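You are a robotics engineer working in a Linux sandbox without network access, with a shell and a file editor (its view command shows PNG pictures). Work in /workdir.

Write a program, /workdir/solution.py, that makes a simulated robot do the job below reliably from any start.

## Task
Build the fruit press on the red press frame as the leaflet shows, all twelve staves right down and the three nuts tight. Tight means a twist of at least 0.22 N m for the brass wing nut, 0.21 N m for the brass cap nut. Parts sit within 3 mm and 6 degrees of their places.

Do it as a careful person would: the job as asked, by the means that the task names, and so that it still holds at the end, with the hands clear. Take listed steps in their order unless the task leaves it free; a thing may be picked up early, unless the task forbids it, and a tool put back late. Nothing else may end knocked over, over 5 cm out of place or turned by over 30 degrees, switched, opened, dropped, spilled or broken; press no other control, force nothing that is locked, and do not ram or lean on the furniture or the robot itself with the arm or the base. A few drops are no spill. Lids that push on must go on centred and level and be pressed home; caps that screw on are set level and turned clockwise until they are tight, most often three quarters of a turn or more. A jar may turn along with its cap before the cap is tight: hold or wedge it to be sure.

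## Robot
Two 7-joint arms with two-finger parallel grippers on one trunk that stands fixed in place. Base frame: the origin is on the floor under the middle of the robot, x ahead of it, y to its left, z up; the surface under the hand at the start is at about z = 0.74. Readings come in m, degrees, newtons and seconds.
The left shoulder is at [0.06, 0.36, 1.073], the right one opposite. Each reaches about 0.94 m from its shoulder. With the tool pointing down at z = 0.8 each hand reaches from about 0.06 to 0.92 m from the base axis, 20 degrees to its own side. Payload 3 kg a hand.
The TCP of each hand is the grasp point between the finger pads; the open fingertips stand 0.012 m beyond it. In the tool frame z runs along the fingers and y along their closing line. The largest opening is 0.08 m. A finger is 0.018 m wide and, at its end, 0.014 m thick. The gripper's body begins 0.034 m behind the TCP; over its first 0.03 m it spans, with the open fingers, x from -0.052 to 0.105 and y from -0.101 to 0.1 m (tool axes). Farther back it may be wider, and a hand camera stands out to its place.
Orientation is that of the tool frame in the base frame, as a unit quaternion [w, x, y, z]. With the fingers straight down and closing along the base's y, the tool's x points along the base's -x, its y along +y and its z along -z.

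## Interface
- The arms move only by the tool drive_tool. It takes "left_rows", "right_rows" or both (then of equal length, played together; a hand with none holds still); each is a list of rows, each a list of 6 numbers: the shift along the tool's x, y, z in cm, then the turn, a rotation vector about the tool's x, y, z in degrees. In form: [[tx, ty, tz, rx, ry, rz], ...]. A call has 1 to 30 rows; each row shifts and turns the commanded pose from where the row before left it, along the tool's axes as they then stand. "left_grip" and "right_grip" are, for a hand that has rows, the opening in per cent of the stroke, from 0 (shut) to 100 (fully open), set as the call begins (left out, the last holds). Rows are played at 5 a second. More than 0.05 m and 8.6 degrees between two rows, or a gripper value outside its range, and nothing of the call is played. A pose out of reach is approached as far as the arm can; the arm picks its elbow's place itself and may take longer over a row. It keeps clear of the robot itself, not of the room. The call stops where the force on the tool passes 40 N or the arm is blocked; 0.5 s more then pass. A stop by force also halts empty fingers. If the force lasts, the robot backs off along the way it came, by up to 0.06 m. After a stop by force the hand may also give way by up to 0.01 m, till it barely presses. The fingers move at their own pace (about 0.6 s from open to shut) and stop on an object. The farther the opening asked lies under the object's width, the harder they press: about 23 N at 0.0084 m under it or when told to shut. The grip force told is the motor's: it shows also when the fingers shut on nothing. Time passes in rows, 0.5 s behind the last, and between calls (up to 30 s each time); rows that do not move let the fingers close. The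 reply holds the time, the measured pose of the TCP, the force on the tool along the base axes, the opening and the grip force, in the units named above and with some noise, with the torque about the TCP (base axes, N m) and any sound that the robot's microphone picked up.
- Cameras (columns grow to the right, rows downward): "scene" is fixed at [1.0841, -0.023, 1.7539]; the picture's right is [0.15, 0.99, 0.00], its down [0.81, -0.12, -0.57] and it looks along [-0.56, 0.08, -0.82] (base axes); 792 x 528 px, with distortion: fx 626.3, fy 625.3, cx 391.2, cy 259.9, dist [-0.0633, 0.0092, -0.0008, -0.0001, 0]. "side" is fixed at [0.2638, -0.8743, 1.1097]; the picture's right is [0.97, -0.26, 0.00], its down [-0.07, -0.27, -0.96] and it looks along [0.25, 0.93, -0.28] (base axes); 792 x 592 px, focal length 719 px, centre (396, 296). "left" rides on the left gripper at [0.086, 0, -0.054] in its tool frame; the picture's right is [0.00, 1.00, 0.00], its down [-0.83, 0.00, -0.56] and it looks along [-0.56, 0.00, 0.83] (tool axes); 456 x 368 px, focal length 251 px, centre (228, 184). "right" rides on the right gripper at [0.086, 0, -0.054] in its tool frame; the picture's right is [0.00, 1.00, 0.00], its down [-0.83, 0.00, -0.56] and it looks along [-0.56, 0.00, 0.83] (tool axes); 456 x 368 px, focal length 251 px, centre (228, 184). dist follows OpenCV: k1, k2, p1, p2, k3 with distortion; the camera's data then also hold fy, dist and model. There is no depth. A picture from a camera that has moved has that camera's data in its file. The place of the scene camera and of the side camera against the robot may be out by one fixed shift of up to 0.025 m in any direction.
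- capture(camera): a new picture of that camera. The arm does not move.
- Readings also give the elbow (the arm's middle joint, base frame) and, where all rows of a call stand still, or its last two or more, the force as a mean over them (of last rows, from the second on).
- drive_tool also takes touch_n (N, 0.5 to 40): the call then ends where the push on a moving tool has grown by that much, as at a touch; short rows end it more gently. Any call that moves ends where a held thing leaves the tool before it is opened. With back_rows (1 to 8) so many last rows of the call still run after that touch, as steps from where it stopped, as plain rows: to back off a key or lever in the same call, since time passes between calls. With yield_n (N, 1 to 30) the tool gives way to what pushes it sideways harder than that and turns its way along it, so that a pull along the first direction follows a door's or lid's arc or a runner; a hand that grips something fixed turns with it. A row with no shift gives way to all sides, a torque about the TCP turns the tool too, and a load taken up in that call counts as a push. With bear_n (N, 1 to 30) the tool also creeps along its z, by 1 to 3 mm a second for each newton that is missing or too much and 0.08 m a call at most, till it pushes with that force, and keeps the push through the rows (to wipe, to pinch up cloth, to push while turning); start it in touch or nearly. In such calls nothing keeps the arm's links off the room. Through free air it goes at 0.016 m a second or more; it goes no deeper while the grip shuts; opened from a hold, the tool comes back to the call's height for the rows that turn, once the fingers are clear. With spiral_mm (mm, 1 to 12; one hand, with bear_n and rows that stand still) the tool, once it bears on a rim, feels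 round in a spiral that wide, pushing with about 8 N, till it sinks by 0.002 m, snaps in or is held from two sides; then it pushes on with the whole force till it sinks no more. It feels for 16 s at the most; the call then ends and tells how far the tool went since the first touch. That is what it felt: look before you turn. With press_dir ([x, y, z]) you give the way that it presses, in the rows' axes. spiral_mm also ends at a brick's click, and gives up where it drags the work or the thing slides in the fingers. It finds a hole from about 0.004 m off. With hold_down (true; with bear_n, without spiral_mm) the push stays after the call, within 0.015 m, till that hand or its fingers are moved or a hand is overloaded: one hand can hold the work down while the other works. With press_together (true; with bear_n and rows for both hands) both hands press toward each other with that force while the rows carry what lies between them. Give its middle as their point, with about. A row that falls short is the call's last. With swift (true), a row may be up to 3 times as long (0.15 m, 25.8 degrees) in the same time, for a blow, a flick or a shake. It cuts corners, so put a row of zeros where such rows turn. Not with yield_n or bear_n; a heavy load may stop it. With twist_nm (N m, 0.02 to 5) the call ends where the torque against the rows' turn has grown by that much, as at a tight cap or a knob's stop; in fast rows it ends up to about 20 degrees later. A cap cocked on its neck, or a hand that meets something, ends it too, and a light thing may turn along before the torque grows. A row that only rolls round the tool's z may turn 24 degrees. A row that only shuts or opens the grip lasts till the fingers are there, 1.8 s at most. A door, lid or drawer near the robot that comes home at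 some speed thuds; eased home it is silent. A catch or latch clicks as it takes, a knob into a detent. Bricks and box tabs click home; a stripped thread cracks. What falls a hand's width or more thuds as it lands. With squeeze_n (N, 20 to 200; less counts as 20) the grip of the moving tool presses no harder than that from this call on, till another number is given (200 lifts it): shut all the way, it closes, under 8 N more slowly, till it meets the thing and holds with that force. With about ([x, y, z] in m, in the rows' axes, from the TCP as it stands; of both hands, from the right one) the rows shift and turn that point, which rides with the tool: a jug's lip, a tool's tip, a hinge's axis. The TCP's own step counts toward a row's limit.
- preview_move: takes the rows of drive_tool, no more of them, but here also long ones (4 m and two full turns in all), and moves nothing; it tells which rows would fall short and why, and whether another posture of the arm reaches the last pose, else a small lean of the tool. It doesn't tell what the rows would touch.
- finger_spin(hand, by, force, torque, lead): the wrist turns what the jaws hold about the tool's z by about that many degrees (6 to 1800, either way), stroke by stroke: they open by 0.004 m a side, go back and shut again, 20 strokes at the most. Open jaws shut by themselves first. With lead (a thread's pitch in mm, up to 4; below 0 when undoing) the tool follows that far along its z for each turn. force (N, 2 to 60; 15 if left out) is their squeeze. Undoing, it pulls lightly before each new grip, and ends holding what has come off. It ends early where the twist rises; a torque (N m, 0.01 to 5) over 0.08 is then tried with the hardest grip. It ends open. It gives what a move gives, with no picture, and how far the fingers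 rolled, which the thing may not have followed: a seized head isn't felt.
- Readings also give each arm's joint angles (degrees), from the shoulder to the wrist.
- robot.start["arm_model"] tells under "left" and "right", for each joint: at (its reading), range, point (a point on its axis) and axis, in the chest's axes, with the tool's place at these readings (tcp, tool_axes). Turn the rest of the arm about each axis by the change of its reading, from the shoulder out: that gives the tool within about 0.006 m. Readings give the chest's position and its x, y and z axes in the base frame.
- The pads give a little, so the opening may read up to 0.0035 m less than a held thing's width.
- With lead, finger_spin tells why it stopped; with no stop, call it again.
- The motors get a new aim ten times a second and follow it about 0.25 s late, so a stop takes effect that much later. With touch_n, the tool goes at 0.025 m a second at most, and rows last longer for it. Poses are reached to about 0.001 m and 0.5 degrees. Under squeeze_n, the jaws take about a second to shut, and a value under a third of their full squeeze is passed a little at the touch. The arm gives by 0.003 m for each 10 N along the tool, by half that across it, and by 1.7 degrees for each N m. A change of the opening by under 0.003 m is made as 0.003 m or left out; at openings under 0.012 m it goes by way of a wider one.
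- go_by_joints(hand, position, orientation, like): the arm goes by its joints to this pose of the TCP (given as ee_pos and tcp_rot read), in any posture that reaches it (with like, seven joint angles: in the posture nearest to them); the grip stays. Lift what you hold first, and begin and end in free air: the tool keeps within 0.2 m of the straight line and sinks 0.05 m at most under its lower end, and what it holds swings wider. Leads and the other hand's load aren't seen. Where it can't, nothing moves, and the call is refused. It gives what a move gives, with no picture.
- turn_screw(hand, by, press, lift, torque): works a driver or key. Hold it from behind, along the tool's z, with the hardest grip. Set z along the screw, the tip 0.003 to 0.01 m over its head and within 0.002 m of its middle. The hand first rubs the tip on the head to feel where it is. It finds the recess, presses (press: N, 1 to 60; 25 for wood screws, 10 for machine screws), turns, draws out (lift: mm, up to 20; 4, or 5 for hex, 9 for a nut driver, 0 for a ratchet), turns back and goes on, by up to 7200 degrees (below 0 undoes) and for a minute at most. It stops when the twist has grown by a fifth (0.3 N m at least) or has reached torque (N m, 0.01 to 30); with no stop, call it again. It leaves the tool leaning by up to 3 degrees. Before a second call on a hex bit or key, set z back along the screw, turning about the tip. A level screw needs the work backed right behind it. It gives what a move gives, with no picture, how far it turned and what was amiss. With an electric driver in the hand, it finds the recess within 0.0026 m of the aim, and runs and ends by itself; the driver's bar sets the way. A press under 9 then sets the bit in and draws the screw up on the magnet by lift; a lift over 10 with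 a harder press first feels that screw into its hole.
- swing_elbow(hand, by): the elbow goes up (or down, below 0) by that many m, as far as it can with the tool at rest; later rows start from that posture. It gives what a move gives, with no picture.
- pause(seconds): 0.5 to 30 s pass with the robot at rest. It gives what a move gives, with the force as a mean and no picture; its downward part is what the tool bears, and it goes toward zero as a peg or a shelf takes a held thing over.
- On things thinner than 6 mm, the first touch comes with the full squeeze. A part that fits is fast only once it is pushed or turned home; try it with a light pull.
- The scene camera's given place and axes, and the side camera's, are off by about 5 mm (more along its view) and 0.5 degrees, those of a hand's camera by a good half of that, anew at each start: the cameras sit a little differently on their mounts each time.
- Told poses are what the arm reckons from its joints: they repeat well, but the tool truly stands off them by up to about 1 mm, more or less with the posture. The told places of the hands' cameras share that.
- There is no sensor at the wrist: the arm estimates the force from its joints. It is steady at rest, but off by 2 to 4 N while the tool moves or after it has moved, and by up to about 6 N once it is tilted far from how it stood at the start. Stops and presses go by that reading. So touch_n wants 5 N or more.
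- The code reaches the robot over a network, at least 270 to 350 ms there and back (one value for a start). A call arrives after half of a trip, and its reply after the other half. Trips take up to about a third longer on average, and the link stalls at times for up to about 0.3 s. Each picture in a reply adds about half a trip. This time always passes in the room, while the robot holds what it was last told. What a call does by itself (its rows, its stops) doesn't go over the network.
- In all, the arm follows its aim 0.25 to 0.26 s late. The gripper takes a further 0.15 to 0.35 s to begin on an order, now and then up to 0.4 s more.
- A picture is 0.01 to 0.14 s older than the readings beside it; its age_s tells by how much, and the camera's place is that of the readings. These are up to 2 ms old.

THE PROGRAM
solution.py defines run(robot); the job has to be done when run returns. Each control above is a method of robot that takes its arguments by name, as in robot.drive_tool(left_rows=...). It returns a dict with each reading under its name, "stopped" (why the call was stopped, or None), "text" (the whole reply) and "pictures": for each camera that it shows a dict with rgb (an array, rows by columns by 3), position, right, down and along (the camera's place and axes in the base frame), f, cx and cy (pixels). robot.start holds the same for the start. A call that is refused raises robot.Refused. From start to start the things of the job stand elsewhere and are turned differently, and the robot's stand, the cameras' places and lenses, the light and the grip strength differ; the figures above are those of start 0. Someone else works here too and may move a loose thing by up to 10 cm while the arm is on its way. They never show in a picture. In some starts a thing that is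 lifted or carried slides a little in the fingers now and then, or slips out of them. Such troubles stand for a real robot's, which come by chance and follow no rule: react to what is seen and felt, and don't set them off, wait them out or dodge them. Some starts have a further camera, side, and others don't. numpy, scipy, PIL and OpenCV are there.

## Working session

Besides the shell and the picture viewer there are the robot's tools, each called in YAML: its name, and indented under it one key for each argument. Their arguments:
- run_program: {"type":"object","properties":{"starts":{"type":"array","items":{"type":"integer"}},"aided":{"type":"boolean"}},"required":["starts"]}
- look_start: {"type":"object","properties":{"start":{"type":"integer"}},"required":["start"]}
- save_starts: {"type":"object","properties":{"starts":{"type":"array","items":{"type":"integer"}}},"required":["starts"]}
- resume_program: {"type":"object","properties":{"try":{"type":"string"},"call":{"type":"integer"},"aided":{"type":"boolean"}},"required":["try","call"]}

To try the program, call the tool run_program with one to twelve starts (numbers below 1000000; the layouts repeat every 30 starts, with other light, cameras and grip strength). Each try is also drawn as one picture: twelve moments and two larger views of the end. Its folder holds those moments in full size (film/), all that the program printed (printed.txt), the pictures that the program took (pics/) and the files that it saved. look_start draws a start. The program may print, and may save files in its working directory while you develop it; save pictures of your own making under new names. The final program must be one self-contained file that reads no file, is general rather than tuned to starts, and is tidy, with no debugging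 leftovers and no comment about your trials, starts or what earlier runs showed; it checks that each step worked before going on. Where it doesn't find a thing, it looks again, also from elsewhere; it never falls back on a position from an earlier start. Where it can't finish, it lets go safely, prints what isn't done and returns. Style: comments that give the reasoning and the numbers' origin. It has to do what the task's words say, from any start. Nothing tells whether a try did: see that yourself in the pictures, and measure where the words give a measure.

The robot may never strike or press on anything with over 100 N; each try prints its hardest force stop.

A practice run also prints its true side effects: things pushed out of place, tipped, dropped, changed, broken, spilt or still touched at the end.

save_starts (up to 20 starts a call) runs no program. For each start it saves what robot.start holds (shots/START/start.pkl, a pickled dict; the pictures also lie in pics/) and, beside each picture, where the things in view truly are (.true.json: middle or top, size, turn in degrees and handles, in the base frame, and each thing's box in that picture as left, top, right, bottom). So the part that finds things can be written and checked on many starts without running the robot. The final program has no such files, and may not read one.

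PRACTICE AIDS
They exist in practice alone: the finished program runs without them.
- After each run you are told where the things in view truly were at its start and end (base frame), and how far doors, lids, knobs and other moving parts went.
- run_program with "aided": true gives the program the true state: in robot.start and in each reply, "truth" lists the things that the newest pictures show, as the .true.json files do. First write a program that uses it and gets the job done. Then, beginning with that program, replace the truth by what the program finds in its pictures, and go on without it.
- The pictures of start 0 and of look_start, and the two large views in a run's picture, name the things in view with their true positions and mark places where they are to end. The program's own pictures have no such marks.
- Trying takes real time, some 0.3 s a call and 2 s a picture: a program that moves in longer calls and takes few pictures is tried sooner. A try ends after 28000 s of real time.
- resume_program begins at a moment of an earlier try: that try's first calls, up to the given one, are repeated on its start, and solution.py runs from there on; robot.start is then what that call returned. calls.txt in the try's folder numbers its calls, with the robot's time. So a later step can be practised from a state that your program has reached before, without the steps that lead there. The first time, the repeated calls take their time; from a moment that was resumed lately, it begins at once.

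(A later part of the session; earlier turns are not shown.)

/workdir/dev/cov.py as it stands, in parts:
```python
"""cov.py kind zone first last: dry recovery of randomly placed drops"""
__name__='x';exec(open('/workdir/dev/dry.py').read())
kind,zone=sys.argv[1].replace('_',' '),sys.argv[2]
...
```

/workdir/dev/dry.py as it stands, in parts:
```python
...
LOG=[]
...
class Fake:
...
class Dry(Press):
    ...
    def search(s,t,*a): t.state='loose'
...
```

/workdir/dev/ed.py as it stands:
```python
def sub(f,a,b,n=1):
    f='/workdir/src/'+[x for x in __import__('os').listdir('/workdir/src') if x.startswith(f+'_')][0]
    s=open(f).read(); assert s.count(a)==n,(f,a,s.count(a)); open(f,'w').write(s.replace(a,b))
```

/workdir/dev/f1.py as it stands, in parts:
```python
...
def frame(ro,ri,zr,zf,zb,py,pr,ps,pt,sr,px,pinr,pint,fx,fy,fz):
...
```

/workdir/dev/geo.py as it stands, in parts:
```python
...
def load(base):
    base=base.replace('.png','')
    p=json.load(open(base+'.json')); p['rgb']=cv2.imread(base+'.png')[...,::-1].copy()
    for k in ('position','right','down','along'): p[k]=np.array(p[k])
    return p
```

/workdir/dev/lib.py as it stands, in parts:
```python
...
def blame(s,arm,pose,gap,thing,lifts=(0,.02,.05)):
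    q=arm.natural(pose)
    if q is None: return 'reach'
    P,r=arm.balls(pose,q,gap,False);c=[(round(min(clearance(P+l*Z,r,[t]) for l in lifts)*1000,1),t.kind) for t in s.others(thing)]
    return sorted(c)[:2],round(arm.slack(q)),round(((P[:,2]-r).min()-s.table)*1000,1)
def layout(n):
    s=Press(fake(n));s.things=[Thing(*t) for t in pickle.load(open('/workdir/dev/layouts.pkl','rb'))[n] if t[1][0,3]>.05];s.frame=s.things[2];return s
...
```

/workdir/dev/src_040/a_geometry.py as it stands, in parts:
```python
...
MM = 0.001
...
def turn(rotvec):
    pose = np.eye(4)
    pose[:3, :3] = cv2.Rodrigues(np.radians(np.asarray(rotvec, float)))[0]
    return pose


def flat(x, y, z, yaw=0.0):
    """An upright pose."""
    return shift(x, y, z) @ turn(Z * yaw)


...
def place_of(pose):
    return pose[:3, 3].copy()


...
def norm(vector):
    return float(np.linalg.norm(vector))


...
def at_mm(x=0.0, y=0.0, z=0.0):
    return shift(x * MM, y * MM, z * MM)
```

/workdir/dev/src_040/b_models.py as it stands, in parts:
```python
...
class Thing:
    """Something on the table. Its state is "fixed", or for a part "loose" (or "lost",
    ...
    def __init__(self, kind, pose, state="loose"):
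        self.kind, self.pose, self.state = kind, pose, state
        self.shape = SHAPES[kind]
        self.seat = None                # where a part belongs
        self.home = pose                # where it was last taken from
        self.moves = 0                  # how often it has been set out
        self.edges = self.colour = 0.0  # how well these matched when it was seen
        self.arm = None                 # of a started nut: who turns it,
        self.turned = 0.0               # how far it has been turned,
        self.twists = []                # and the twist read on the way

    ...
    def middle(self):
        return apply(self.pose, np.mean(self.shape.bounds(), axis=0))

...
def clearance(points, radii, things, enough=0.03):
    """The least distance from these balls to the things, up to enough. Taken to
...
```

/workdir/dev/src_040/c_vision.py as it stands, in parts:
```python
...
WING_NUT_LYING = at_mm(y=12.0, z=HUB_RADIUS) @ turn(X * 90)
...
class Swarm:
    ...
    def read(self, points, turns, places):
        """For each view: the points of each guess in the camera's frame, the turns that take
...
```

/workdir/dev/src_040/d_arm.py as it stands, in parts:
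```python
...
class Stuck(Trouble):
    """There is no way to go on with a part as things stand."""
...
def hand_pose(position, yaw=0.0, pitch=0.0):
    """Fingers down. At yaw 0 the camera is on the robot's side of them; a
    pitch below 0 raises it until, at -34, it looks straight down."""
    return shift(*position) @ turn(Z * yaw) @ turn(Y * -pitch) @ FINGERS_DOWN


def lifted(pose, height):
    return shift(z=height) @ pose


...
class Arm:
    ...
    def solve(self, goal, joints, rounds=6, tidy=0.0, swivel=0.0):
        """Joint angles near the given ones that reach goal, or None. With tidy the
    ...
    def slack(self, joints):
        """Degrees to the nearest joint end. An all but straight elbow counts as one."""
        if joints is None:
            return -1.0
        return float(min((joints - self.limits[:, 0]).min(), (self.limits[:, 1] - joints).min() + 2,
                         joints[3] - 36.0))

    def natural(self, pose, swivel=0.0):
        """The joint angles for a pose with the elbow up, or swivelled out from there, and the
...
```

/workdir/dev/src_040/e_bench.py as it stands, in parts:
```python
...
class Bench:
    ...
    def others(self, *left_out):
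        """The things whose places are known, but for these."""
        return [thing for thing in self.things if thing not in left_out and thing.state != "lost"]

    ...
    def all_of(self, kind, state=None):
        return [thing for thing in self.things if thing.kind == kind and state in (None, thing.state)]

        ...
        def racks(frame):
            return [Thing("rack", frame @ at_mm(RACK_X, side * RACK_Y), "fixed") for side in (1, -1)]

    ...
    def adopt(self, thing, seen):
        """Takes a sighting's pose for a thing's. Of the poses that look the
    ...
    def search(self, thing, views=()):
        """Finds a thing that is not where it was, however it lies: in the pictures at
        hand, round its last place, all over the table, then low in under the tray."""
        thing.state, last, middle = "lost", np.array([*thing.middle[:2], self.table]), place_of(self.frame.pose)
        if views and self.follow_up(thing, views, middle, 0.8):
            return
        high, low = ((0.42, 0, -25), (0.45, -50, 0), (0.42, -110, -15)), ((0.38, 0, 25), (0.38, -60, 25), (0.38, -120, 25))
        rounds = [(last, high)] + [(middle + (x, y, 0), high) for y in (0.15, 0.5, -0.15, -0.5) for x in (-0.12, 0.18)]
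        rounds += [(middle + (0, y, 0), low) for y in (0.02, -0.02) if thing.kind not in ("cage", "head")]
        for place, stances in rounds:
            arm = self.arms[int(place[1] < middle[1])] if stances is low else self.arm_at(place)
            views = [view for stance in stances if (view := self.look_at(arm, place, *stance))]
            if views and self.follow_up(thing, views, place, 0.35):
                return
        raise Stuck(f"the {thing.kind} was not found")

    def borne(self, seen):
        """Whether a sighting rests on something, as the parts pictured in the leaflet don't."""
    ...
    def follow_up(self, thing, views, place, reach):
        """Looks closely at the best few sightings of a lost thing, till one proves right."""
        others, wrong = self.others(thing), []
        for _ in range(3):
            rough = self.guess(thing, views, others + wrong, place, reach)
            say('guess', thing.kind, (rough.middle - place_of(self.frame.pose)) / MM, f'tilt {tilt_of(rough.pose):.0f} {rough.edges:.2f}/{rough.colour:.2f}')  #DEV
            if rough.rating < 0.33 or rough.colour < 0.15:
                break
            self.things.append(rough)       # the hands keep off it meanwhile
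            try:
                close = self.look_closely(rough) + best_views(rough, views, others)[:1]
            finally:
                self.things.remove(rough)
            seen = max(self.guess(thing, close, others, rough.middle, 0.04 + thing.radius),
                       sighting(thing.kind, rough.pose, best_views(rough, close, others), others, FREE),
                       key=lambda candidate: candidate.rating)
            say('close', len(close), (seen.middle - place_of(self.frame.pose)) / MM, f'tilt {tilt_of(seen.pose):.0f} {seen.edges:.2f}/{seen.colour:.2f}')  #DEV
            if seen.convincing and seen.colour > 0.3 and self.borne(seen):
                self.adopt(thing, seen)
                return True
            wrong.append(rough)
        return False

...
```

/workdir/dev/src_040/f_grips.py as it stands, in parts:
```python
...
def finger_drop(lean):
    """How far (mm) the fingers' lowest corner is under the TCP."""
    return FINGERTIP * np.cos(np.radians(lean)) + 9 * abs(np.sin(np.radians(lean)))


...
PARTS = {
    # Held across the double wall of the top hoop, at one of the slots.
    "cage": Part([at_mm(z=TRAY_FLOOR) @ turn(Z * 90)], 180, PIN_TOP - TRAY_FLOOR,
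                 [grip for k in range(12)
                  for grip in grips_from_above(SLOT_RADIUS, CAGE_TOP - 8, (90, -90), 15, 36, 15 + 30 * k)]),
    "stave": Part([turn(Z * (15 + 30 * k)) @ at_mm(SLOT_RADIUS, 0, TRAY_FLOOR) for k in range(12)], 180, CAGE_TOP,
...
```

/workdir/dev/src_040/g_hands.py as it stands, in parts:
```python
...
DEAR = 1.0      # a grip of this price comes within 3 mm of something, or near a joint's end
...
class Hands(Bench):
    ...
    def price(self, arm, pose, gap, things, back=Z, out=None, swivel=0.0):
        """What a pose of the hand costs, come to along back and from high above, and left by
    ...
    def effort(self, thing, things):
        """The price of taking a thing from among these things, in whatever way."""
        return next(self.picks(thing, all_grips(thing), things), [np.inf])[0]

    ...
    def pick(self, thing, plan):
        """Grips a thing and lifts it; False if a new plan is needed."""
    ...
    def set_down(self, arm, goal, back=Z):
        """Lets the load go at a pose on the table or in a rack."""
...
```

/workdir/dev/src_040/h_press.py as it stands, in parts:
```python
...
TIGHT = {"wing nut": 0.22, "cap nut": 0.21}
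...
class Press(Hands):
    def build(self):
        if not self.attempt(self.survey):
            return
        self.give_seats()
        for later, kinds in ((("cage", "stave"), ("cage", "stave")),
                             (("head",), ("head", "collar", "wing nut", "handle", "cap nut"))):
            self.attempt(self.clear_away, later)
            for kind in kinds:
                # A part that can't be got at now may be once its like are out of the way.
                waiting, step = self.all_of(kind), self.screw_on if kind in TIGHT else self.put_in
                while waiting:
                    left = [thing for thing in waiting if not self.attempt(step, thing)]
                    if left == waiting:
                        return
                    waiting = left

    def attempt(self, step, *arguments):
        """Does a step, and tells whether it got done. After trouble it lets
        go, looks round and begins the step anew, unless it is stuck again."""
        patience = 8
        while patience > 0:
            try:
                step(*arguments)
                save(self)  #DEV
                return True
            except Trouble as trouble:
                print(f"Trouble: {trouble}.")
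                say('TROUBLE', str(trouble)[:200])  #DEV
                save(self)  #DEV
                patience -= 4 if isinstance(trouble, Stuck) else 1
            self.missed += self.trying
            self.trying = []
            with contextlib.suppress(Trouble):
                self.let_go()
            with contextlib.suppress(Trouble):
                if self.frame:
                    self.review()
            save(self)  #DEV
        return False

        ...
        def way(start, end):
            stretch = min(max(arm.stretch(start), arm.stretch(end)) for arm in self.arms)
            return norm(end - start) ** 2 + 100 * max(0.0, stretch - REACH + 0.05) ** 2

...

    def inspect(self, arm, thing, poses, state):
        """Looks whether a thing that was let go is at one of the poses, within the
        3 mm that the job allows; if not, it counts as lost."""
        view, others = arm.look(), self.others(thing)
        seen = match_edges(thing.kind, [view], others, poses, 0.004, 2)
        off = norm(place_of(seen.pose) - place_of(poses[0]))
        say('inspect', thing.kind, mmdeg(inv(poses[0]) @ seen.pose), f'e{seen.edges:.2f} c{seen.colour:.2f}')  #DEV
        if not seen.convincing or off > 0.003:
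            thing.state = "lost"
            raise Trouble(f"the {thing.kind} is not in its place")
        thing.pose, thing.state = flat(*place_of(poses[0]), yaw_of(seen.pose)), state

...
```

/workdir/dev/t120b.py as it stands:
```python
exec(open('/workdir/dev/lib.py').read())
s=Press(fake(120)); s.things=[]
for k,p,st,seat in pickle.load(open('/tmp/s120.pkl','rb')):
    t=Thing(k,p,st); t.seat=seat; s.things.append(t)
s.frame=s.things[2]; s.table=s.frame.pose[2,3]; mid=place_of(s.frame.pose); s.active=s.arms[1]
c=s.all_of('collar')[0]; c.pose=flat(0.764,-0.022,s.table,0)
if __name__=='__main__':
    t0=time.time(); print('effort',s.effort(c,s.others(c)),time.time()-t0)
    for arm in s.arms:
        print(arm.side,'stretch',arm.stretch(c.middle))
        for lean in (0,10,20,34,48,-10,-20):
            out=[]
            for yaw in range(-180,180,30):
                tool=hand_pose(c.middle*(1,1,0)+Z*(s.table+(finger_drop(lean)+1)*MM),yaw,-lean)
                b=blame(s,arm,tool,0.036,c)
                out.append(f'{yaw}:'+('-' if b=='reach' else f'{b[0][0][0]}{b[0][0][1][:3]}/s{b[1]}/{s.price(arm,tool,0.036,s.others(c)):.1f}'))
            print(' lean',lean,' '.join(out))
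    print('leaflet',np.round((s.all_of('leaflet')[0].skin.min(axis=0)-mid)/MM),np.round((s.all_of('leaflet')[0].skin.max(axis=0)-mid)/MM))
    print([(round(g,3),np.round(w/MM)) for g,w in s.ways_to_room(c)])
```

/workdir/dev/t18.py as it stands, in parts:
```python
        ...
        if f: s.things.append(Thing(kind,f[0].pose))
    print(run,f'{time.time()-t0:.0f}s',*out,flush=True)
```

```bash
cd /workdir; for r in runs/0{26,29,32,33,34}_start*; do if ! grep -q "is built" $r/printed.txt; then echo "$r: $(grep -v took $r/printed.txt | cut -c10-70 | uniq -c | tail -5 | tr -s ' ' | tr '\n' '|')"; fi; done
```

```text
runs/026_start43:  1 the stave slipped out of the right hand.| 2 no hand can take the stave to its seat.| 1 the stave slipped out of the right hand.| 3 no hand can take the stave to its seat.| 1 stave, head, handle, cap nut, wing nut, wing nut, collar, co|
runs/026_start64:  1 the stave slipped out of the left hand.| 4 no hand can take the stave to its seat.| 1 stave, head, handle, cap nut, wing nut, wing nut, collar, co|
runs/029_start44:  4 no hand can take the collar to its seat.| 1 handle, cap nut, wing nut, wing nut, collar|
runs/029_start49:  1 the stave slipped out of the right hand.| 1 a move was refused: it found no way there; nothing moved.| 4 the wing nut was not found.| 1 handle, cap nut, wing nut|
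runs/032_start51:  1 the stave slipped out of the left hand.| 1 the stave slipped out of the right hand.| 1 the left hand was stopped on its way: stopped in row 6 (left | 4 no hand can take the wing nut to its seat.| 1 handle, cap nut, wing nut|
runs/033_start65:  1 the wing nut slipped out of the left hand.| 15 the wing nut slipped out of the right hand.| 1 handle, cap nut, wing nut|
runs/033_start71:  1 the stave slipped out of the left hand.| 1 the stave slipped out of the right hand.| 1 the collar slipped out of the right hand.| 4 no hand can take the collar to its seat.| 1 handle, cap nut, wing nut, wing nut, collar|
runs/034_start80:  1 the stave slipped out of the left hand.| 1 the wing nut slipped out of the left hand.| 4 no hand can take the wing nut to its seat.| 1 handle, cap nut, wing nut|
runs/034_start82:  1 the wing nut slipped out of the left hand.| 4 no hand can take the wing nut to its seat.| 1 handle, cap nut, wing nut|
runs/034_start85:  4 no hand can take the wing nut to its seat.| 1 handle, cap nut, wing nut|
```

```bash
cd /workdir && for r in runs/0[234]*_start*; do if grep -q "not found" $r/printed.txt 2>/dev/null; then echo "$r: $(tail -1 $r/printed.txt)"; fi; done; sed -n '1,16p' src/b_models.py; grep -n "def head_shape" -A26 src/b_models.py; cat dev/res.sh dev/dry.py
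```

```text
runs/025_start43: Not done: stave, stave, stave, stave, stave, stave, stave, stave, stave, stave, stave, stave, head, cage, handle, cap nut, wing nut, wing nut, collar, collar
runs/029_start49: Not done: handle, cap nut, wing nut
runs/036_start82: Not done: cap nut
runs/037_start94: Not done: handle, cap nut, wing nut, wing nut, collar
runs/039_start107: Not done: handle, cap nut, wing nut, wing nut, collar
runs/039_start108: Not done: handle, cap nut, wing nut, wing nut, collar
runs/040_start119: Not done: handle, cap nut, wing nut
runs/040_start124: Not done: handle, cap nut, wing nut


# --------------------------------------------------------------------------
# The parts. Sizes (mm) are measured on the parts themselves; each part's
# frame has its origin in the middle of its foot and z up, as it is built in.
# --------------------------------------------------------------------------

POST_Y, POST_SHOULDER, POST_TOP = 125.0, 184.0, 217.0
TRAY_FLOOR, PIN_X, PIN_TOP = 45.0, 86.0, 59.0
RACK_Y, RACK_X, RACK_PITCH, RACK_FLOOR, RACK_TOP = 215.0, -25.0, 46.0, 4.0, 23.7
CAGE_TOP, SLOT_RADIUS = 88.0, 66.0
STAVE_LENGTH = 120.0
BAR_FOOT, BAR_TOP, SQUARE_FOOT, SQUARE_TOP, SPINDLE_TOP = 42.0, 57.5, 122.0, 131.0, 143.5
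COLLAR_TOP, HANDLE_TOP, CAP_TOP = 8.0, 12.0, 24.0
HUB_RADIUS, WING_TIP_X, WING_TIP_Z = 8.5, 20.8, 15.1
FINGERTIP = 12.3    # beyond the TCP
92:def head_shape():
93-    """The bar (along x) with its spindle and pressing plate."""
94-    shape = Shape(4.0, "red")
95-    shape.box(both(140.0), both(14.0), (BAR_FOOT, BAR_TOP))
96-    for side in (-1, 1):
97-        shape.circle(4.5, BAR_TOP, at_mm(x=side * POST_Y))
98-    shape.rod(13.0, BAR_TOP, 65.3, edges="top side")
99-    shape.rod(12.0, 12.6, BAR_FOOT, edges="")
100-    shape.colour = "wood"
101-    shape.rod(55.0, 0.0, 12.6, edges="top foot")
102-    shape.colour = "white"
103-    shape.rod(7.0, 65.3, SQUARE_FOOT, edges="side")
104-    shape.step = 2.0
105-    shape.box(both(5.0), both(5.0), (SQUARE_FOOT, SQUARE_TOP), edges="top side")
106-    shape.rod(3.6, SQUARE_TOP, SPINDLE_TOP - 0.5, edges="")
107-    shape.circle(3.0, SPINDLE_TOP)
108-    return shape
109-
110-
111-def collar_shape():
112-    shape = Shape(1.5, "white")
113-    shape.rod(12.0, 0.0, COLLAR_TOP)
114-    shape.circle(4.0, COLLAR_TOP)
115-    return shape
116-
117-
118-def crown_shape():
# res.sh run call [extra.py]: dev build that resumes from a saved state
cd /workdir; r=$(basename $(ls -d runs/$1* | head -1)); echo "RESUME=('$r',$2)" > /tmp/res.py; sh dev/build.sh dev/harness.py /tmp/res.py $3; ls runs/$r/state$(printf %04d $2).pkl
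"""dry.py layouts...: kinematic dry run of the planning (no vision, no contact)"""
exec(open('/workdir/dev/lib.py').read())
LOG=[]
def say(*a): LOG.append(' '.join(map(str,a)))
def save(s): pass
class Fake:
    class Refused(Exception): pass
    def __init__(s,n): s.start=dict(fake(n).start); s.t=0
    def drive_tool(s,**k):
        side='left' if 'left_rows' in k else 'right';a=s.shop.arms[side=='right'];r=dict(a.reply);pose,q=a.pose,a.joints;r['stopped']=None
        for w in k[side+'_rows']:
            assert norm(w[:3])<=5 and (norm(w[3:])<=8.6 or (norm(w[:5])==0 and abs(w[5])<=24)),w
            pose=pose@shift(*np.array(w[:3])/100)@turn(w[3:]);q2=a.solve(pose,q,10)
            if q2 is None or a.slack(q2)<0: LOG.append(f'!! joint end {side} {q2} {place_of(pose)}')
            q=q if q2 is None else q2;s.t+=.2
            if 'touch_n' not in k and norm(w)>0:
                O=[t for t in s.shop.others(a.load) if t is not s.shop.target]
                c=[(clearance(*a.balls(pose,q,a.gap,False),[t],.001),t.kind) for t in O]
                if min(c)[0]<0: LOG.append(f'!! hits {min(c)} {side} {place_of(pose)}')
        s.t+=.85
        x,y,z,w=Rotation.from_matrix(pose[:3,:3]).as_quat();r[side+'_tcp_rot']=[w,x,y,z];r[side+'_ee_pos']=place_of(pose);r[side+'_joint angles']=q
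        if side+'_grip' in k: r[side+'_finger_gap']=k[side+'_grip']*.0008 or s.shop.width
        return r
    def swing_elbow(s,hand,**k):
        a=s.shop.arms[hand=='right'];r=dict(a.reply);r[hand+'_joint angles']=a.natural(a.pose);r['stopped']=None;s.t+=2.5;return r
    def go_by_joints(s,hand,like,**k):
        a=s.shop.arms[hand=='right'];r=dict(a.reply);r[hand+'_joint angles']=q=a.solve(a.pose,np.array(like),20);r['stopped']=None;s.t+=2.5
        if q is None: LOG.append('!! like fails');r[hand+'_joint angles']=a.joints
        return r
class V:
    def share(s,*a): return 1
Arm.look=lambda s:V()
class Dry(Press):
    target=None
    def survey(s): pass
    def review(s): pass
    def spot(s,*a): return True
    def check_hold(s,*a): return 0
    def aim(s,*a): return np.eye(4)
    def approach(s,t,p): s.width=p.grip.width;s.target=t;return Press.approach(s,t,p)
    def search(s,t,*a): t.state='loose'
    def lower(s,arm,goal): arm.slide(-(arm.load.pose[2,3]-goal[2,3])*Z,touch_n=10);return 0
    def inspect(s,arm,t,poses,state): t.pose,t.state=poses[0],state
    def screw_on(s,t): s.put_in(t)
    def attempt(s,f,*a):
        try: f(*a);return True
        except Trouble as e:
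            LOG.append(f'!! TROUBLE {e} {a and hasattr(a[0],"pose") and (a[0].middle-place_of(s.frame.pose))*1000}')
            for arm in s.arms: arm.load=None
            if hasattr(a[0],'pose'): a[0].pose=a[0].seat;a[0].state='built in'
            return True
if __name__=='__main__':
  for n in map(int,sys.argv[1:]):
    LOG.clear();t0=time.time();r=Fake(n);s=r.shop=Dry(r);s.things=layout(n).things;s.frame=s.things[2]
    for t in s.things:
        if t.kind=='leaflet': t.state='fixed'
    s.build()
    picks=[l for l in LOG if l.startswith('pick')]
    print(n,f'cpu {time.time()-t0:.0f} sim {r.t:.0f} picks {len(picks)}',*[ '|'.join(l.split()[1:2]+[w for w in l.split() if '/' in w]+l.split('lean')[1].split()[:1]+['R']*('rough True' in l)+['S']*('slant True' in l)+['SW']*('swivel' in l)) for l in picks if 'rough True' in l or float(l.split('/')[0].split()[-1])>.8 or float(l.split('/')[1].split()[0])>2.6],*list(dict.fromkeys(l for l in LOG if l.startswith('!!')))[:4],flush=True)
    open(f'/tmp/dry{n}.txt','w').write('\n'.join(LOG))
```

```bash
cd /workdir && cat > /tmp/e2.py <<'EOF'
exec(open('/workdir/dev/ed.py').read())
sub('b','''        self.moves = 0                  # how often it has been set out
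''','''        self.moves = 0                  # how often it has been set out
        self.searches = 0               # how often it has been looked for in vain since it was last seen
''')
sub('e','''        hand, round its last place, all over the table, then low in under the tray."""
        thing.state, last, middle = "lost", np.array([*thing.middle[:2], self.table]), place_of(self.frame.pose)
        if views and self.follow_up(thing, views, middle, 0.8):
            return
''','''        hand, round its last place, all over the table, then low in under the tray.
        What two such searches don't find has left the table, and the floor is out of reach."""
        thing.state, last, middle = "lost", np.array([*thing.middle[:2], self.table]), place_of(self.frame.pose)
        if thing.searches >= 2:
            raise Stuck(f"the {thing.kind} is nowhere on the table")
        if views and self.follow_up(thing, views, middle, 0.8):
            return
''')
sub('e','''                return
        raise Stuck(f"the {thing.kind} was not found")
''','''                return
        thing.searches += 1
        raise Stuck(f"the {thing.kind} was not found")
''')
sub('e','''                self.adopt(thing, seen)
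                return True
            wrong.append(rough)''','''                self.adopt(thing, seen)
                thing.searches = 0
                return True
            wrong.append(rough)''')
s=open('/workdir/src/h_press.py').read()
a=s.index('        self.give_seats()\n'); b=s.index('    def attempt(self')
s=s[:a]+'''        self.give_seats()
        self.attempt(self.clear_away, ("cage", "stave"))
        if not self.fit_all("cage", "stave"):
            return
        for last_round in (False, False, True):
            self.attempt(self.clear_away, ("head",))
            if self.fit_all("head", "collar", "wing nut", "handle", "cap nut") or last_round or not self.head_in_the_way():
                return
            if not all(self.attempt(self.take_off, thing) for thing in self.all_of("collar") + self.all_of("head")):
                return

    def fit_all(self, *kinds):
        """Builds in all parts of these kinds, in this order; tells whether it did.
        A part that can't be got at now may be once its like are out of the way."""
        for kind in kinds:
            waiting, failures = [thing for thing in self.all_of(kind) if thing.state != "built in"], 0
            while waiting:
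                thing = waiting.pop(0)
                if self.attempt(self.screw_on if kind in TIGHT else self.put_in, thing):
                    failures = 0
                    continue
                waiting, failures = [*waiting, thing], failures + 1
                if failures == len(waiting) or self.head_in_the_way():
                    return False
        return True

'''+s[b:]
a=s.index('    def inspect(self')
s=s[:a]+'''    def head_in_the_way(self):
        """Whether a small part has come to lie where only the head keeps
        the hands from it, while no nut holds the head yet."""
        heads = self.all_of("head", "built in")
        if not heads or any(nut.arm for nut in self.all_of("wing nut")):
            return False
        upper = heads + self.all_of("collar", "built in")
        return any(self.effort(thing, self.others(thing, *upper)) < self.effort(thing, self.others(thing)) - DEAR
                   for kind in SMALL for thing in self.all_of(kind, "loose"))

    def take_off(self, thing):
        """Takes a part off the posts again, if it is on them, and lays it beyond the racks
        with 50 mm of room all round. There the head's bar lies along the racks."""
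        for _ in range(4):
            if thing.state == "lost":
                self.search(thing)
            if norm(place_of(thing.pose) - place_of(thing.seat)) > 0.04:
                return
            thing.state, others = "loose", self.others(thing)
            poses = [self.frame.pose @ at_mm(x, side * y) @ turn(Z * yaw)
                     for x, y, side, yaw in itertools.product((-70, 0, 70), (350, 430, 510), (1, -1), (0, 180))]
            goals = [(pose, 0.3 * norm(place_of(pose) - thing.middle)) for pose in poses
                     if clearance(Thing(thing.kind, pose).skin, 0.0, others, 0.05) >= 0.05]
            plan = self.plan(thing, PARTS[thing.kind].grips, lambda grip: goals)
            if plan and self.pick(thing, plan):
                thing.home = plan.goal
                self.set_down(plan.arm, plan.goal)
        raise Stuck(f"the {thing.kind} could not be taken off again")

'''+s[a:]
open('/workdir/src/h_press.py','w').write(s)
EOF
python3 /tmp/e2.py
cat > dev/t120c.py <<'EOF'
src=open('/workdir/dev/dry.py').read().split("if __name__")[0]; exec(src)
class Dry2(Dry):
    attempt=Press.attempt
    def let_go(s): pass
    def put_in(s,t):
        if t.kind==KIND and not hasattr(s,'moved') and (t is [x for x in s.all_of(KIND) if x.state=='loose'][-1] or KIND!='collar'):
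            s.moved=1; t.pose=flat(*(place_of(s.frame.pose)+np.array([*POS,0])*MM),0); LOG.append('!! moved')
        Press.put_in(s,t)
        if t.kind=='wing nut': t.arm=s.active
    def attempt(s,f,*a):
        t0=time.time(); r=Press.attempt(s,f,*a); LOG.append(f'step {f.__name__} {a and getattr(a[0],"kind",a[0])} {r} cpu {time.time()-t0:.0f}'); return r
    def give_seats(s):
        Press.give_seats(s)
        for t in s.things:
            if t.kind in('cage','stave'): t.pose,t.state=t.seat,'built in'
n=int(sys.argv[1]); KIND=sys.argv[2]; POS=eval(sys.argv[3])
r=Fake(n);s=r.shop=Dry2(r);s.things=layout(n).things;s.frame=s.things[2]
for t in s.things:
    if t.kind=='leaflet': t.state='fixed'
s.build()
print('\n'.join(l[:120] for l in LOG if l.startswith(('step','!!','pick','drag','rake','TROUBLE','clear'))))
print([(t.kind,t.state) for t in s.things if t.state not in('fixed','built in')])
EOF
OMP_NUM_THREADS=1 timeout 560 python3 dev/t120c.py 0 collar "(214,-22)" > /tmp/a.txt 2>&1 & OMP_NUM_THREADS=1 timeout 560 python3 dev/t120c.py 3 "wing nut" "(190,20)" > /tmp/b.txt 2>&1; wait; cat /tmp/a.txt; echo; cat /tmp/b.txt
```

```text
Trouble: no hand can take the collar to its seat.
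Trouble: no hand can take the collar to its seat.
step survey () True cpu 0
clear? collar later 0.23 False
clear? collar later 0.70 False
clear? wing nut later 0.33 False
clear? wing nut later 0.53 False
clear? cap nut later 0.17 False
step clear_away ('cage', 'stave') True cpu 7
clear? collar later 0.23 False
clear? collar later 0.70 False
clear? wing nut later 0.33 False
clear? wing nut later 0.53 False
clear? cap nut later 0.21 False
step clear_away ('head',) True cpu 4
pick head right 0.47/0.56 rough False slant False lean 0 yaw 88 -> -0 tilt 0 -> 0  
step put_in head True cpu 1
pick collar left 0.17/0.97 rough False slant False lean 0 yaw -75 -> -90 tilt 0 -> 0  
step put_in collar True cpu 2
!! moved
TROUBLE no hand can take the collar to its seat
TROUBLE no hand can take the collar to its seat
step put_in collar False cpu 42
[('collar', 'loose'), ('handle', 'loose'), ('cap nut', 'loose'), ('wing nut', 'loose'), ('wing nut', 'loose')]

Trouble: no hand can take the wing nut to its seat.
Trouble: no hand can take the wing nut to its seat.
Trouble: no hand can take the wing nut to its seat.
Trouble: no hand can take the wing nut to its seat.
step survey () True cpu 0
clear? collar later 0.22 False
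clear? collar later 0.19 False
clear? wing nut later 0.57 False
clear? wing nut later 0.63 False
clear? cap nut later 0.16 False
step clear_away ('cage', 'stave') True cpu 4
clear? collar later 0.22 False
clear? collar later 0.19 False
clear? wing nut later 0.57 False
clear? wing nut later 0.63 False
clear? cap nut later 0.19 False
step clear_away ('head',) True cpu 2
pick head right 0.21/0.29 rough False slant False lean 0 yaw 93 -> 0 tilt 0 -> 0  
step put_in head True cpu 1
pick collar left 0.16/0.96 rough False slant False lean 0 yaw -59 -> -90 tilt 0 -> 0  
step put_in collar True cpu 5
pick collar right 0.25/1.07 rough False slant False lean 0 yaw 14 -> 90 tilt 0 -> 0  
step put_in collar True cpu 6
!! moved
TROUBLE no hand can take the wing nut to its seat
TROUBLE no hand can take the wing nut to its seat
step screw_on wing nut False cpu 24
pick wing nut right 0.76/1.03 rough False slant False lean 20 yaw 17 -> -0 tilt 90 -> 22  
pick wing nut right 0.08/1.37 rough False slant False lean 0 yaw 90 -> 90 tilt 0 -> 0  
step screw_on wing nut True cpu 5
TROUBLE no hand can take the wing nut to its seat
TROUBLE no hand can take the wing nut to its seat
step screw_on wing nut False cpu 21
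[('handle', 'loose'), ('cap nut', 'loose'), ('wing nut', 'loose')]
```

```bash
cd /workdir && cat > dev/t120d.py <<'EOF'
exec(open('/workdir/dev/t120b.py').read().split("if __name__")[0])
h=s.all_of('head')[0]; s.things.remove(h)
for arm in s.arms[1:]:
    for lean in (0,5,10,20,-5,-10):
        out=[]
        for yaw in range(-180,180,15):
            tool=hand_pose(c.middle*(1,1,0)+Z*(s.table+(finger_drop(lean)+1)*MM),yaw,-lean)
            b=blame(s,arm,tool,0.036,c)
            if b!='reach': out.append(f'{yaw}:{b[0][0][0]}{b[0][0][1][:3]}/s{b[1]}/{s.price(arm,tool,0.036,s.others(c)):.1f}')
        print(' lean',lean,' '.join(out))
arm=s.arms[1]; tool=hand_pose(c.middle*(1,1,0)+Z*(s.table+13.3*MM),0,0); q=arm.natural(tool)
for h in (0,.05,.1,.15,.2,.25,.3):
    q=arm.solve(lifted(tool,h),q,20); print(h,q,arm.slack(q))
print(arm.limits.T)
EOF
OMP_NUM_THREADS=1 python3 dev/t120d.py
```

```text
 lean 0 -180:-6.4sta/s16/inf -165:-6.4sta/s16/inf -150:-6.4sta/s16/inf -135:-6.4sta/s9/inf -90:-6.4sta/s6/inf -75:-6.4sta/s16/inf -60:-6.4sta/s16/inf -45:-6.4sta/s16/inf -30:-6.4sta/s16/inf -15:-6.4sta/s16/inf 0:-6.4sta/s16/inf 15:-6.4sta/s16/inf 30:-6.4sta/s16/inf 45:-6.4sta/s16/inf 60:-6.4sta/s16/inf 75:-6.4sta/s16/inf 90:-6.4sta/s16/inf 105:-6.4sta/s16/inf 120:-6.4sta/s16/inf 135:-6.4sta/s16/inf 150:-6.4sta/s16/inf 165:-6.4sta/s16/inf
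 lean 5 -180:-14.6sta/s25/inf -165:-14.5sta/s26/inf -150:-13.7sta/s23/inf -135:-12.4sta/s7/inf -90:-6.4sta/s10/inf -75:-4.3sta/s18/inf -60:-2.3sta/s15/inf -45:-1.5lea/s11/inf -30:-1.2lea/s8/inf 90:-5.4sta/s10/inf 105:-7.4sta/s13/inf 120:-9.4sta/s17/inf 135:-11.3sta/s19/inf 150:-12.8sta/s22/inf 165:-14.0sta/s24/inf
 lean 10 -180:-24.2sta/s32/inf -165:-24.4sta/s33/inf -150:-22.4sta/s22/inf -90:-6.6sta/s15/inf -75:-2.6sta/s19/inf -60:-1.5lea/s13/inf 105:-9.1sta/s10/inf 120:-12.9sta/s17/inf 135:-16.6sta/s22/inf 150:-19.9sta/s26/inf 165:-22.6sta/s29/inf
 lean 20 -180:-45.1sta/s40/inf -165:-44.0sta/s41/inf -150:-43.0sta/s16/inf -105:-11.7sta/s13/inf -90:-1.5lea/s26/inf -75:-1.5lea/s20/inf -60:-1.5lea/s7/inf 120:-26.7sta/s16/inf 135:-33.3sta/s25/inf 150:-36.9sta/s32/inf 165:-40.8sta/s37/inf
 lean -5 -75:-7.5sta/s13/inf -60:-9.6sta/s17/inf -45:-11.4sta/s20/inf -30:-13.0sta/s22/inf -15:-14.1sta/s24/inf 0:-14.6sta/s25/inf 15:-14.5sta/s26/inf 30:-13.8sta/s26/inf 45:-12.5sta/s25/inf 60:-10.8sta/s24/inf 75:-8.8sta/s23/inf 90:-6.6sta/s21/inf 105:-4.4sta/s18/inf 120:-2.5sta/s15/inf 135:-1.5lea/s11/inf 150:-1.5lea/s7/inf
 lean -10 -75:-9.3sta/s10/inf -60:-13.2sta/s17/inf -45:-17.0sta/s22/inf -30:-20.3sta/s27/inf -15:-22.8sta/s30/inf 0:-24.3sta/s32/inf 15:-24.3sta/s33/inf 30:-22.8sta/s33/inf 45:-19.8sta/s32/inf 60:-15.9sta/s31/inf 75:-11.5sta/s28/inf 90:-7.0sta/s24/inf 105:-2.4sta/s19/inf 120:-1.5lea/s13/inf
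0 [26.114 70.774 -0.872 51.99   0.975 57.243 25.287] 15.989618599292008
0.05 [26.165 64.345 -0.914 56.297  0.954 59.36  25.272] 20.296953646434886
0.1 [26.197 59.332 -0.956 57.923  0.921 62.748 25.276] 21.922657335391385
0.15 [26.21  55.507 -0.992 57.369  0.884 67.127 25.294] 21.368873005567394
0.2 [26.2   52.978 -1.019 54.512  0.85  72.511 25.32 ] 18.512378308604745
0.25 [26.155 52.204 -1.032 48.581  0.827 79.21  25.358] 12.581412577601007
0.3 [26.011 56.038 -1.006 34.408  0.831 89.538 25.433] -1.592383100370398
[[-164.  -99. -164.    6. -164.  -33. -209.]
 [ 164.   99.  164.  174.  164.  179.  119.]]
```

```bash
cd /workdir && cat > dev/mc.py <<'EOF'
src=open('/workdir/dev/dry.py').read().split("if __name__")[0]; exec(src)
rng=np.random.default_rng(int(sys.argv[1])); T0=time.time()
while time.time()-T0<float(sys.argv[2]):
    n=int(rng.integers(30)); LOG.clear(); r=Fake(n);s=r.shop=Dry(r);s.things=layout(n).things;s.frame=s.things[2]
    for t in s.things:
        if t.kind=='leaflet': t.state='fixed'
    s.give_seats(); kind=['collar','wing nut'][rng.integers(2)]; mid=place_of(s.frame.pose)
    for t in s.things:
        if t.kind in('cage','stave','head') or (t.kind=='collar' and kind!='collar'): t.pose,t.state=t.seat,'built in'
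    t=s.all_of(kind)[rng.integers(2)]
    while True:
        p=rng.uniform(-1,1,2)*(230,260); t.pose=flat(*(mid+np.array([*p,0])*MM),rng.uniform(0,360))@(WING_NUT_LYING if kind=='wing nut' else np.eye(4))
        if clearance(t.skin,0.0,s.others(t))>1*MM: break
    t0=time.time()
    try: s.put_in(t); res='ok'
    except Trouble as e: res='FAIL '+str(e)[:30]+' takedown '+str(s.head_in_the_way())
    print(n,np.round(mid[:2],2),kind,np.round(p),res,[l.split()[0] for l in LOG if l.startswith(('pick','drag ','rake '))],f'{time.time()-t0:.0f}s',flush=True)
EOF
OMP_NUM_THREADS=1 timeout 575 python3 dev/mc.py 1 520 > /tmp/a.txt 2>&1 & OMP_NUM_THREADS=1 timeout 575 python3 dev/mc.py 2 520 > /tmp/b.txt 2>&1; wait; cat /tmp/a.txt /tmp/b.txt | wc -l; cat /tmp/a.txt /tmp/b.txt | grep -c "rake\|drag"; grep -h FAIL /tmp/a.txt /tmp/b.txt
```

```text
32
3
17 [0.55 0.  ] wing nut [127. -95.] FAIL the wing nut could not be got  takedown False ['pick', 'pick', 'pick', 'drag', 'pick', 'drag', 'pick', 'drag', 'pick', 'drag', 'pick', 'drag'] 66s
```

```bash
cat /tmp/a.txt /tmp/b.txt | cut -c1-170
```

```text
14 [ 0.6 -0.1] wing nut [-91. -24.] ok ['rake', 'pick', 'pick', 'pick', 'pick'] 28s
28 [0.6  0.05] collar [-136. -124.] ok ['pick'] 4s
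1 [ 0.65 -0.15] collar [221. 240.] ok ['pick', 'pick'] 32s
14 [ 0.6 -0.1] collar [-103. -176.] ok ['pick', 'pick'] 5s
12 [0.45 0.  ] wing nut [ 57. 144.] ok ['drag', 'pick', 'pick'] 15s
3 [ 0.6 -0.1] wing nut [-212.   15.] ok ['pick', 'pick'] 6s
11 [0.55 0.  ] collar [ 116. -183.] ok ['pick'] 8s
19 [ 0.6 -0.2] collar [ 132. -160.] ok ['pick', 'pick'] 11s
10 [0.5 0. ] collar [163. 188.] ok ['pick', 'pick'] 12s
2 [ 0.5  -0.05] collar [-104. -256.] ok ['pick', 'pick'] 10s
7 [ 0.55 -0.05] wing nut [-100. -148.] ok ['pick', 'pick', 'pick'] 9s
25 [0.6 0. ] wing nut [-219.   90.] ok ['pick', 'pick'] 3s
28 [0.6  0.05] wing nut [  74. -132.] ok ['pick', 'pick', 'pick'] 12s
Traceback (most recent call last):
  File "/workdir/dev/mc.py", line 7, in <module>
    s.give_seats(); kind=['collar','wing nut'][rng.integers(2)]; mid=place_of(s.frame.pose)
    ~~~~~~~~~~~~^^
  File "/workdir/src/h_press.py", line 81, in give_seats
    for k, seat in zip(*optimize.linear_sum_assignment(ways)):
                        ~~~~~~~~~~~~~~~~~~~~~~~~~~~~~~^^^^^^
ValueError: expected a matrix (2-D array), got a 1 array
25 [0.6 0. ] collar [ 145. -212.] ok ['pick', 'pick'] 13s
8 [0.6 0. ] wing nut [ -50. -163.] ok ['pick', 'pick', 'pick'] 12s
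17 [0.55 0.  ] wing nut [127. -95.] FAIL the wing nut could not be got  takedown False ['pick', 'pick', 'pick', 'drag', 'pick', 'drag', 'pick', 'drag', 'pick', 'drag', 'p
Traceback (most recent call last):
  File "/workdir/dev/mc.py", line 7, in <module>
    s.give_seats(); kind=['collar','wing nut'][rng.integers(2)]; mid=place_of(s.frame.pose)
    ~~~~~~~~~~~~^^
  File "/workdir/src/h_press.py", line 81, in give_seats
    for k, seat in zip(*optimize.linear_sum_assignment(ways)):
                        ~~~~~~~~~~~~~~~~~~~~~~~~~~~~~~^^^^^^
ValueError: expected a matrix (2-D array), got a 1 array
```

```bash
cd /workdir && python3 - <<'EOF'
s=open('dev/mc.py').read()
s=s.replace("    s.give_seats(); kind","    if len(s.things)!=26: continue\n    s.give_seats(); kind")
s=s.replace("    print(n,np.round(mid[:2],2)","    if res!='ok' or sum(l.startswith(('pick','drag ')) for l in LOG)>4: pickle.dump((n,[(t.kind,t.pose if t is not T else P,t.state,t.seat) for t in s.things],s.things.index(T),LOG),open(f'/tmp/mc_{n}_{int(p[0])}_{int(p[1])}.pkl','wb'))\n    print(n,np.round(mid[:2],2)")
s=s.replace("    t0=time.time()\n    try","    t0=time.time(); T,P=t,t.pose\n    try")
open('dev/mc.py','w').write(s)
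EOF
OMP_NUM_THREADS=1 timeout 575 python3 dev/mc.py 3 500 > /tmp/a.txt 2>&1 & OMP_NUM_THREADS=1 timeout 575 python3 dev/mc.py 2 500 > /tmp/b.txt 2>&1; wait; cat /tmp/a.txt /tmp/b.txt | wc -l; grep -h "FAIL\|rake\|drag\|Error" /tmp/a.txt /tmp/b.txt | cut -c1-170; ls /tmp/mc_*
```

```text
49
24 [0.5 0. ] collar [139.  43.] FAIL no hand can take the collar to takedown False ['rake', 'pick'] 72s
7 [ 0.55 -0.05] collar [ -10. -177.] FAIL no hand can take the collar to takedown False [] 20s
4 [ 0.5  -0.05] collar [-46.  59.] ok ['rake', 'pick', 'pick', 'pick'] 49s
1 [ 0.65 -0.15] collar [-93.  -4.] ok ['rake', 'pick', 'pick'] 29s
28 [0.6  0.05] wing nut [ 83. -68.] FAIL no hand can take the wing nut  takedown False [] 58s
28 [0.6  0.05] collar [-49. -79.] ok ['rake', 'pick', 'pick', 'pick'] 37s
25 [0.6 0. ] wing nut [206. 178.] FAIL the wing nut could not be got  takedown False ['pick', 'pick', 'pick', 'pick', 'drag', 'pick', 'drag', 'pick', 'drag', 'pick', 'dra
10 [0.5 0. ] collar [-51. 107.] ok ['rake', 'pick', 'pick', 'pick'] 31s
3 [ 0.6 -0.1] collar [-44.  86.] ok ['rake', 'pick', 'pick', 'pick'] 39s
17 [0.55 0.  ] wing nut [127. -95.] FAIL the wing nut could not be got  takedown False ['pick', 'pick', 'pick', 'drag', 'pick', 'drag', 'pick', 'drag', 'pick', 'drag', 'p
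24 [0.5 0. ] collar [154. -60.] FAIL no hand can take the collar to takedown False [] 64s
23 [ 0.55 -0.1 ] wing nut [ -43. -158.] ok ['drag', 'pick', 'pick', 'pick'] 18s
22 [ 0.45 -0.15] collar [  52. -112.] ok ['drag', 'pick', 'pick'] 16s
10 [0.5 0. ] collar [ 58. 100.] ok ['rake', 'pick', 'pick', 'pick'] 19s
21 [ 0.5 -0.1] collar [-50.  36.] ok ['rake', 'pick', 'pick'] 35s
/tmp/mc_17_126_-94.pkl
/tmp/mc_24_138_42.pkl
/tmp/mc_24_154_-59.pkl
/tmp/mc_25_205_177.pkl
/tmp/mc_28_82_-68.pkl
/tmp/mc_7_-9_-176.pkl
```

```bash
cd /workdir && cmp solution.py dev/solution_040.py && python3 - <<'EOF'
s=open('/workdir/src/h_press.py').read()
a=s.index('    def head_in_the_way(self'); b=s.index('    def inspect(self')
open('/workdir/dev/take_down.txt','w').write(s[a:b])
s=s[:a]+s[b:]
a=s.index('        for last_round in'); b=s.index('    def fit_all(self')
s=s[:a]+'''        self.attempt(self.clear_away, ("head",))
        self.fit_all("head", "collar", "wing nut", "handle", "cap nut")

'''+s[b:]
s=s.replace('if failures == len(waiting) or self.head_in_the_way():','if failures == len(waiting):')
s=s.replace('waiting, failures = [thing for thing in self.all_of(kind) if thing.state != "built in"], 0','waiting, failures = self.all_of(kind), 0')
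open('/workdir/src/h_press.py','w').write(s)
m=open('/workdir/dev/mc.py').read().replace("+' takedown '+str(s.head_in_the_way())","")
open('/workdir/dev/mc.py','w').write(m)
EOF
sed -n 17,45p src/h_press.py
python3 - <<'EOF'
import pickle,glob
for f in ('/tmp/mc_17_126_-94.pkl','/tmp/mc_25_205_177.pkl','/tmp/mc_24_138_42.pkl'):
    n,T,k,LOG=pickle.load(open(f,'rb')); print(f); print('\n'.join(l[:150] for l in LOG[:14]))
EOF
```

```text
class Press(Hands):
    def build(self):
        if not self.attempt(self.survey):
            return
        self.give_seats()
        self.attempt(self.clear_away, ("cage", "stave"))
        if not self.fit_all("cage", "stave"):
            return
        self.attempt(self.clear_away, ("head",))
        self.fit_all("head", "collar", "wing nut", "handle", "cap nut")

    def fit_all(self, *kinds):
        """Builds in all parts of these kinds, in this order; tells whether it did.
        A part that can't be got at now may be once its like are out of the way."""
        for kind in kinds:
            waiting, failures = self.all_of(kind), 0
            while waiting:
                thing = waiting.pop(0)
                if self.attempt(self.screw_on if kind in TIGHT else self.put_in, thing):
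                    failures = 0
                    continue
                waiting, failures = [*waiting, thing], failures + 1
                if failures == len(waiting):
                    return False
        return True

    def attempt(self, step, *arguments):
        """Does a step, and tells whether it got done. After trouble it lets
/tmp/mc_17_126_-94.pkl
pick wing nut right 2.50/2.72 rough True slant False lean 34 yaw -27 -> 90 tilt 90 -> 90  
grasp [ 0. -0.  0.] gap 0.013100000000000002 of 0.0131 [0. 0. 0.] 0.0
landing 0.8 tilt 90 lean 0
set down [ 0.   0.  -0.5] [0. 0. 0.] None
pick wing nut right 2.35/2.47 rough True slant False lean 10 yaw 44 -> 45 tilt 90 -> 90  
grasp [ 0.  0. -0.] gap 0.014245282130886067 of 0.0142 [0. 0. 0.] 0.0
landing 0.8 tilt 90 lean 10
set down [ 0.087 -0.    -0.492] [0. 0. 0.] None
pick wing nut right 3.05/3.17 rough True slant False lean 10 yaw 45 -> 45 tilt 90 -> 90  
grasp [0. 0. 0.] gap 0.014245282130886067 of 0.0142 [0. 0. 0.] 0.0
landing 0.8 tilt 90 lean 10
set down [ 0.087 -0.    -0.492] [0. 0. 0.] None
drag wing nut right 2.69/2.69 rough False slant False lean 0 yaw 0 -> 0 tilt 90 -> 90  [-17.321  10.      0.   ]
dragged [-0.  0.  0.] [0. 0. 0.] None
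/tmp/mc_25_205_177.pkl
pick wing nut left 2.23/2.50 rough True slant False lean 48 yaw 88 -> -45 tilt 90 -> 90  
grasp [ 0.  0. -0.] gap 0.013100000000000002 of 0.0131 [0. 0. 0.] 0.1
landing 0.8 tilt 90 lean 0
set down [ 0.   0.  -0.5] [0. 0. 0.] None
pick wing nut left 1.98/2.11 rough True slant False lean 10 yaw -3 -> -0 tilt 90 -> 90  
grasp [0. 0. 0.] gap 0.015064378321795517 of 0.0151 [0. 0. 0.] 0.1
landing 0.8 tilt 90 lean 10
set down [-0.087 -0.    -0.492] [0. 0. 0.] None
pick wing nut left 2.68/2.81 rough True slant False lean 10 yaw -0 -> -0 tilt 90 -> 90  
grasp [-0.  0.  0.] gap 0.015064378321795517 of 0.0151 [0. 0. 0.] 0.1
landing 0.8 tilt 90 lean 10
set down [-0.087  0.    -0.492] [0. 0. 0.] None
pick wing nut left 3.38/3.51 rough True slant False lean 10 yaw -0 -> -0 tilt 90 -> 90  
grasp [0. 0. 0.] gap 0.015064378321795517 of 0.0151 [0. 0. 0.] 0.1
/tmp/mc_24_138_42.pkl
rake collar [138.586  42.724   4.   ] way [20.  0.  0.] out [-0.    65.532 45.886]
pick handle left 0.51/3.88 rough False slant False lean 20 yaw -156 -> -90 tilt 0 -> 35  
grasp [ 0. -0.  0.] gap 0.012400000000000001 of 0.0124 [0. 0. 0.] 0.0
raked 4 [0. 0. 0.] 0.012400000000000001 None
set down [-0.171 -0.    -0.47 ] [0. 0. 0.] None
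```

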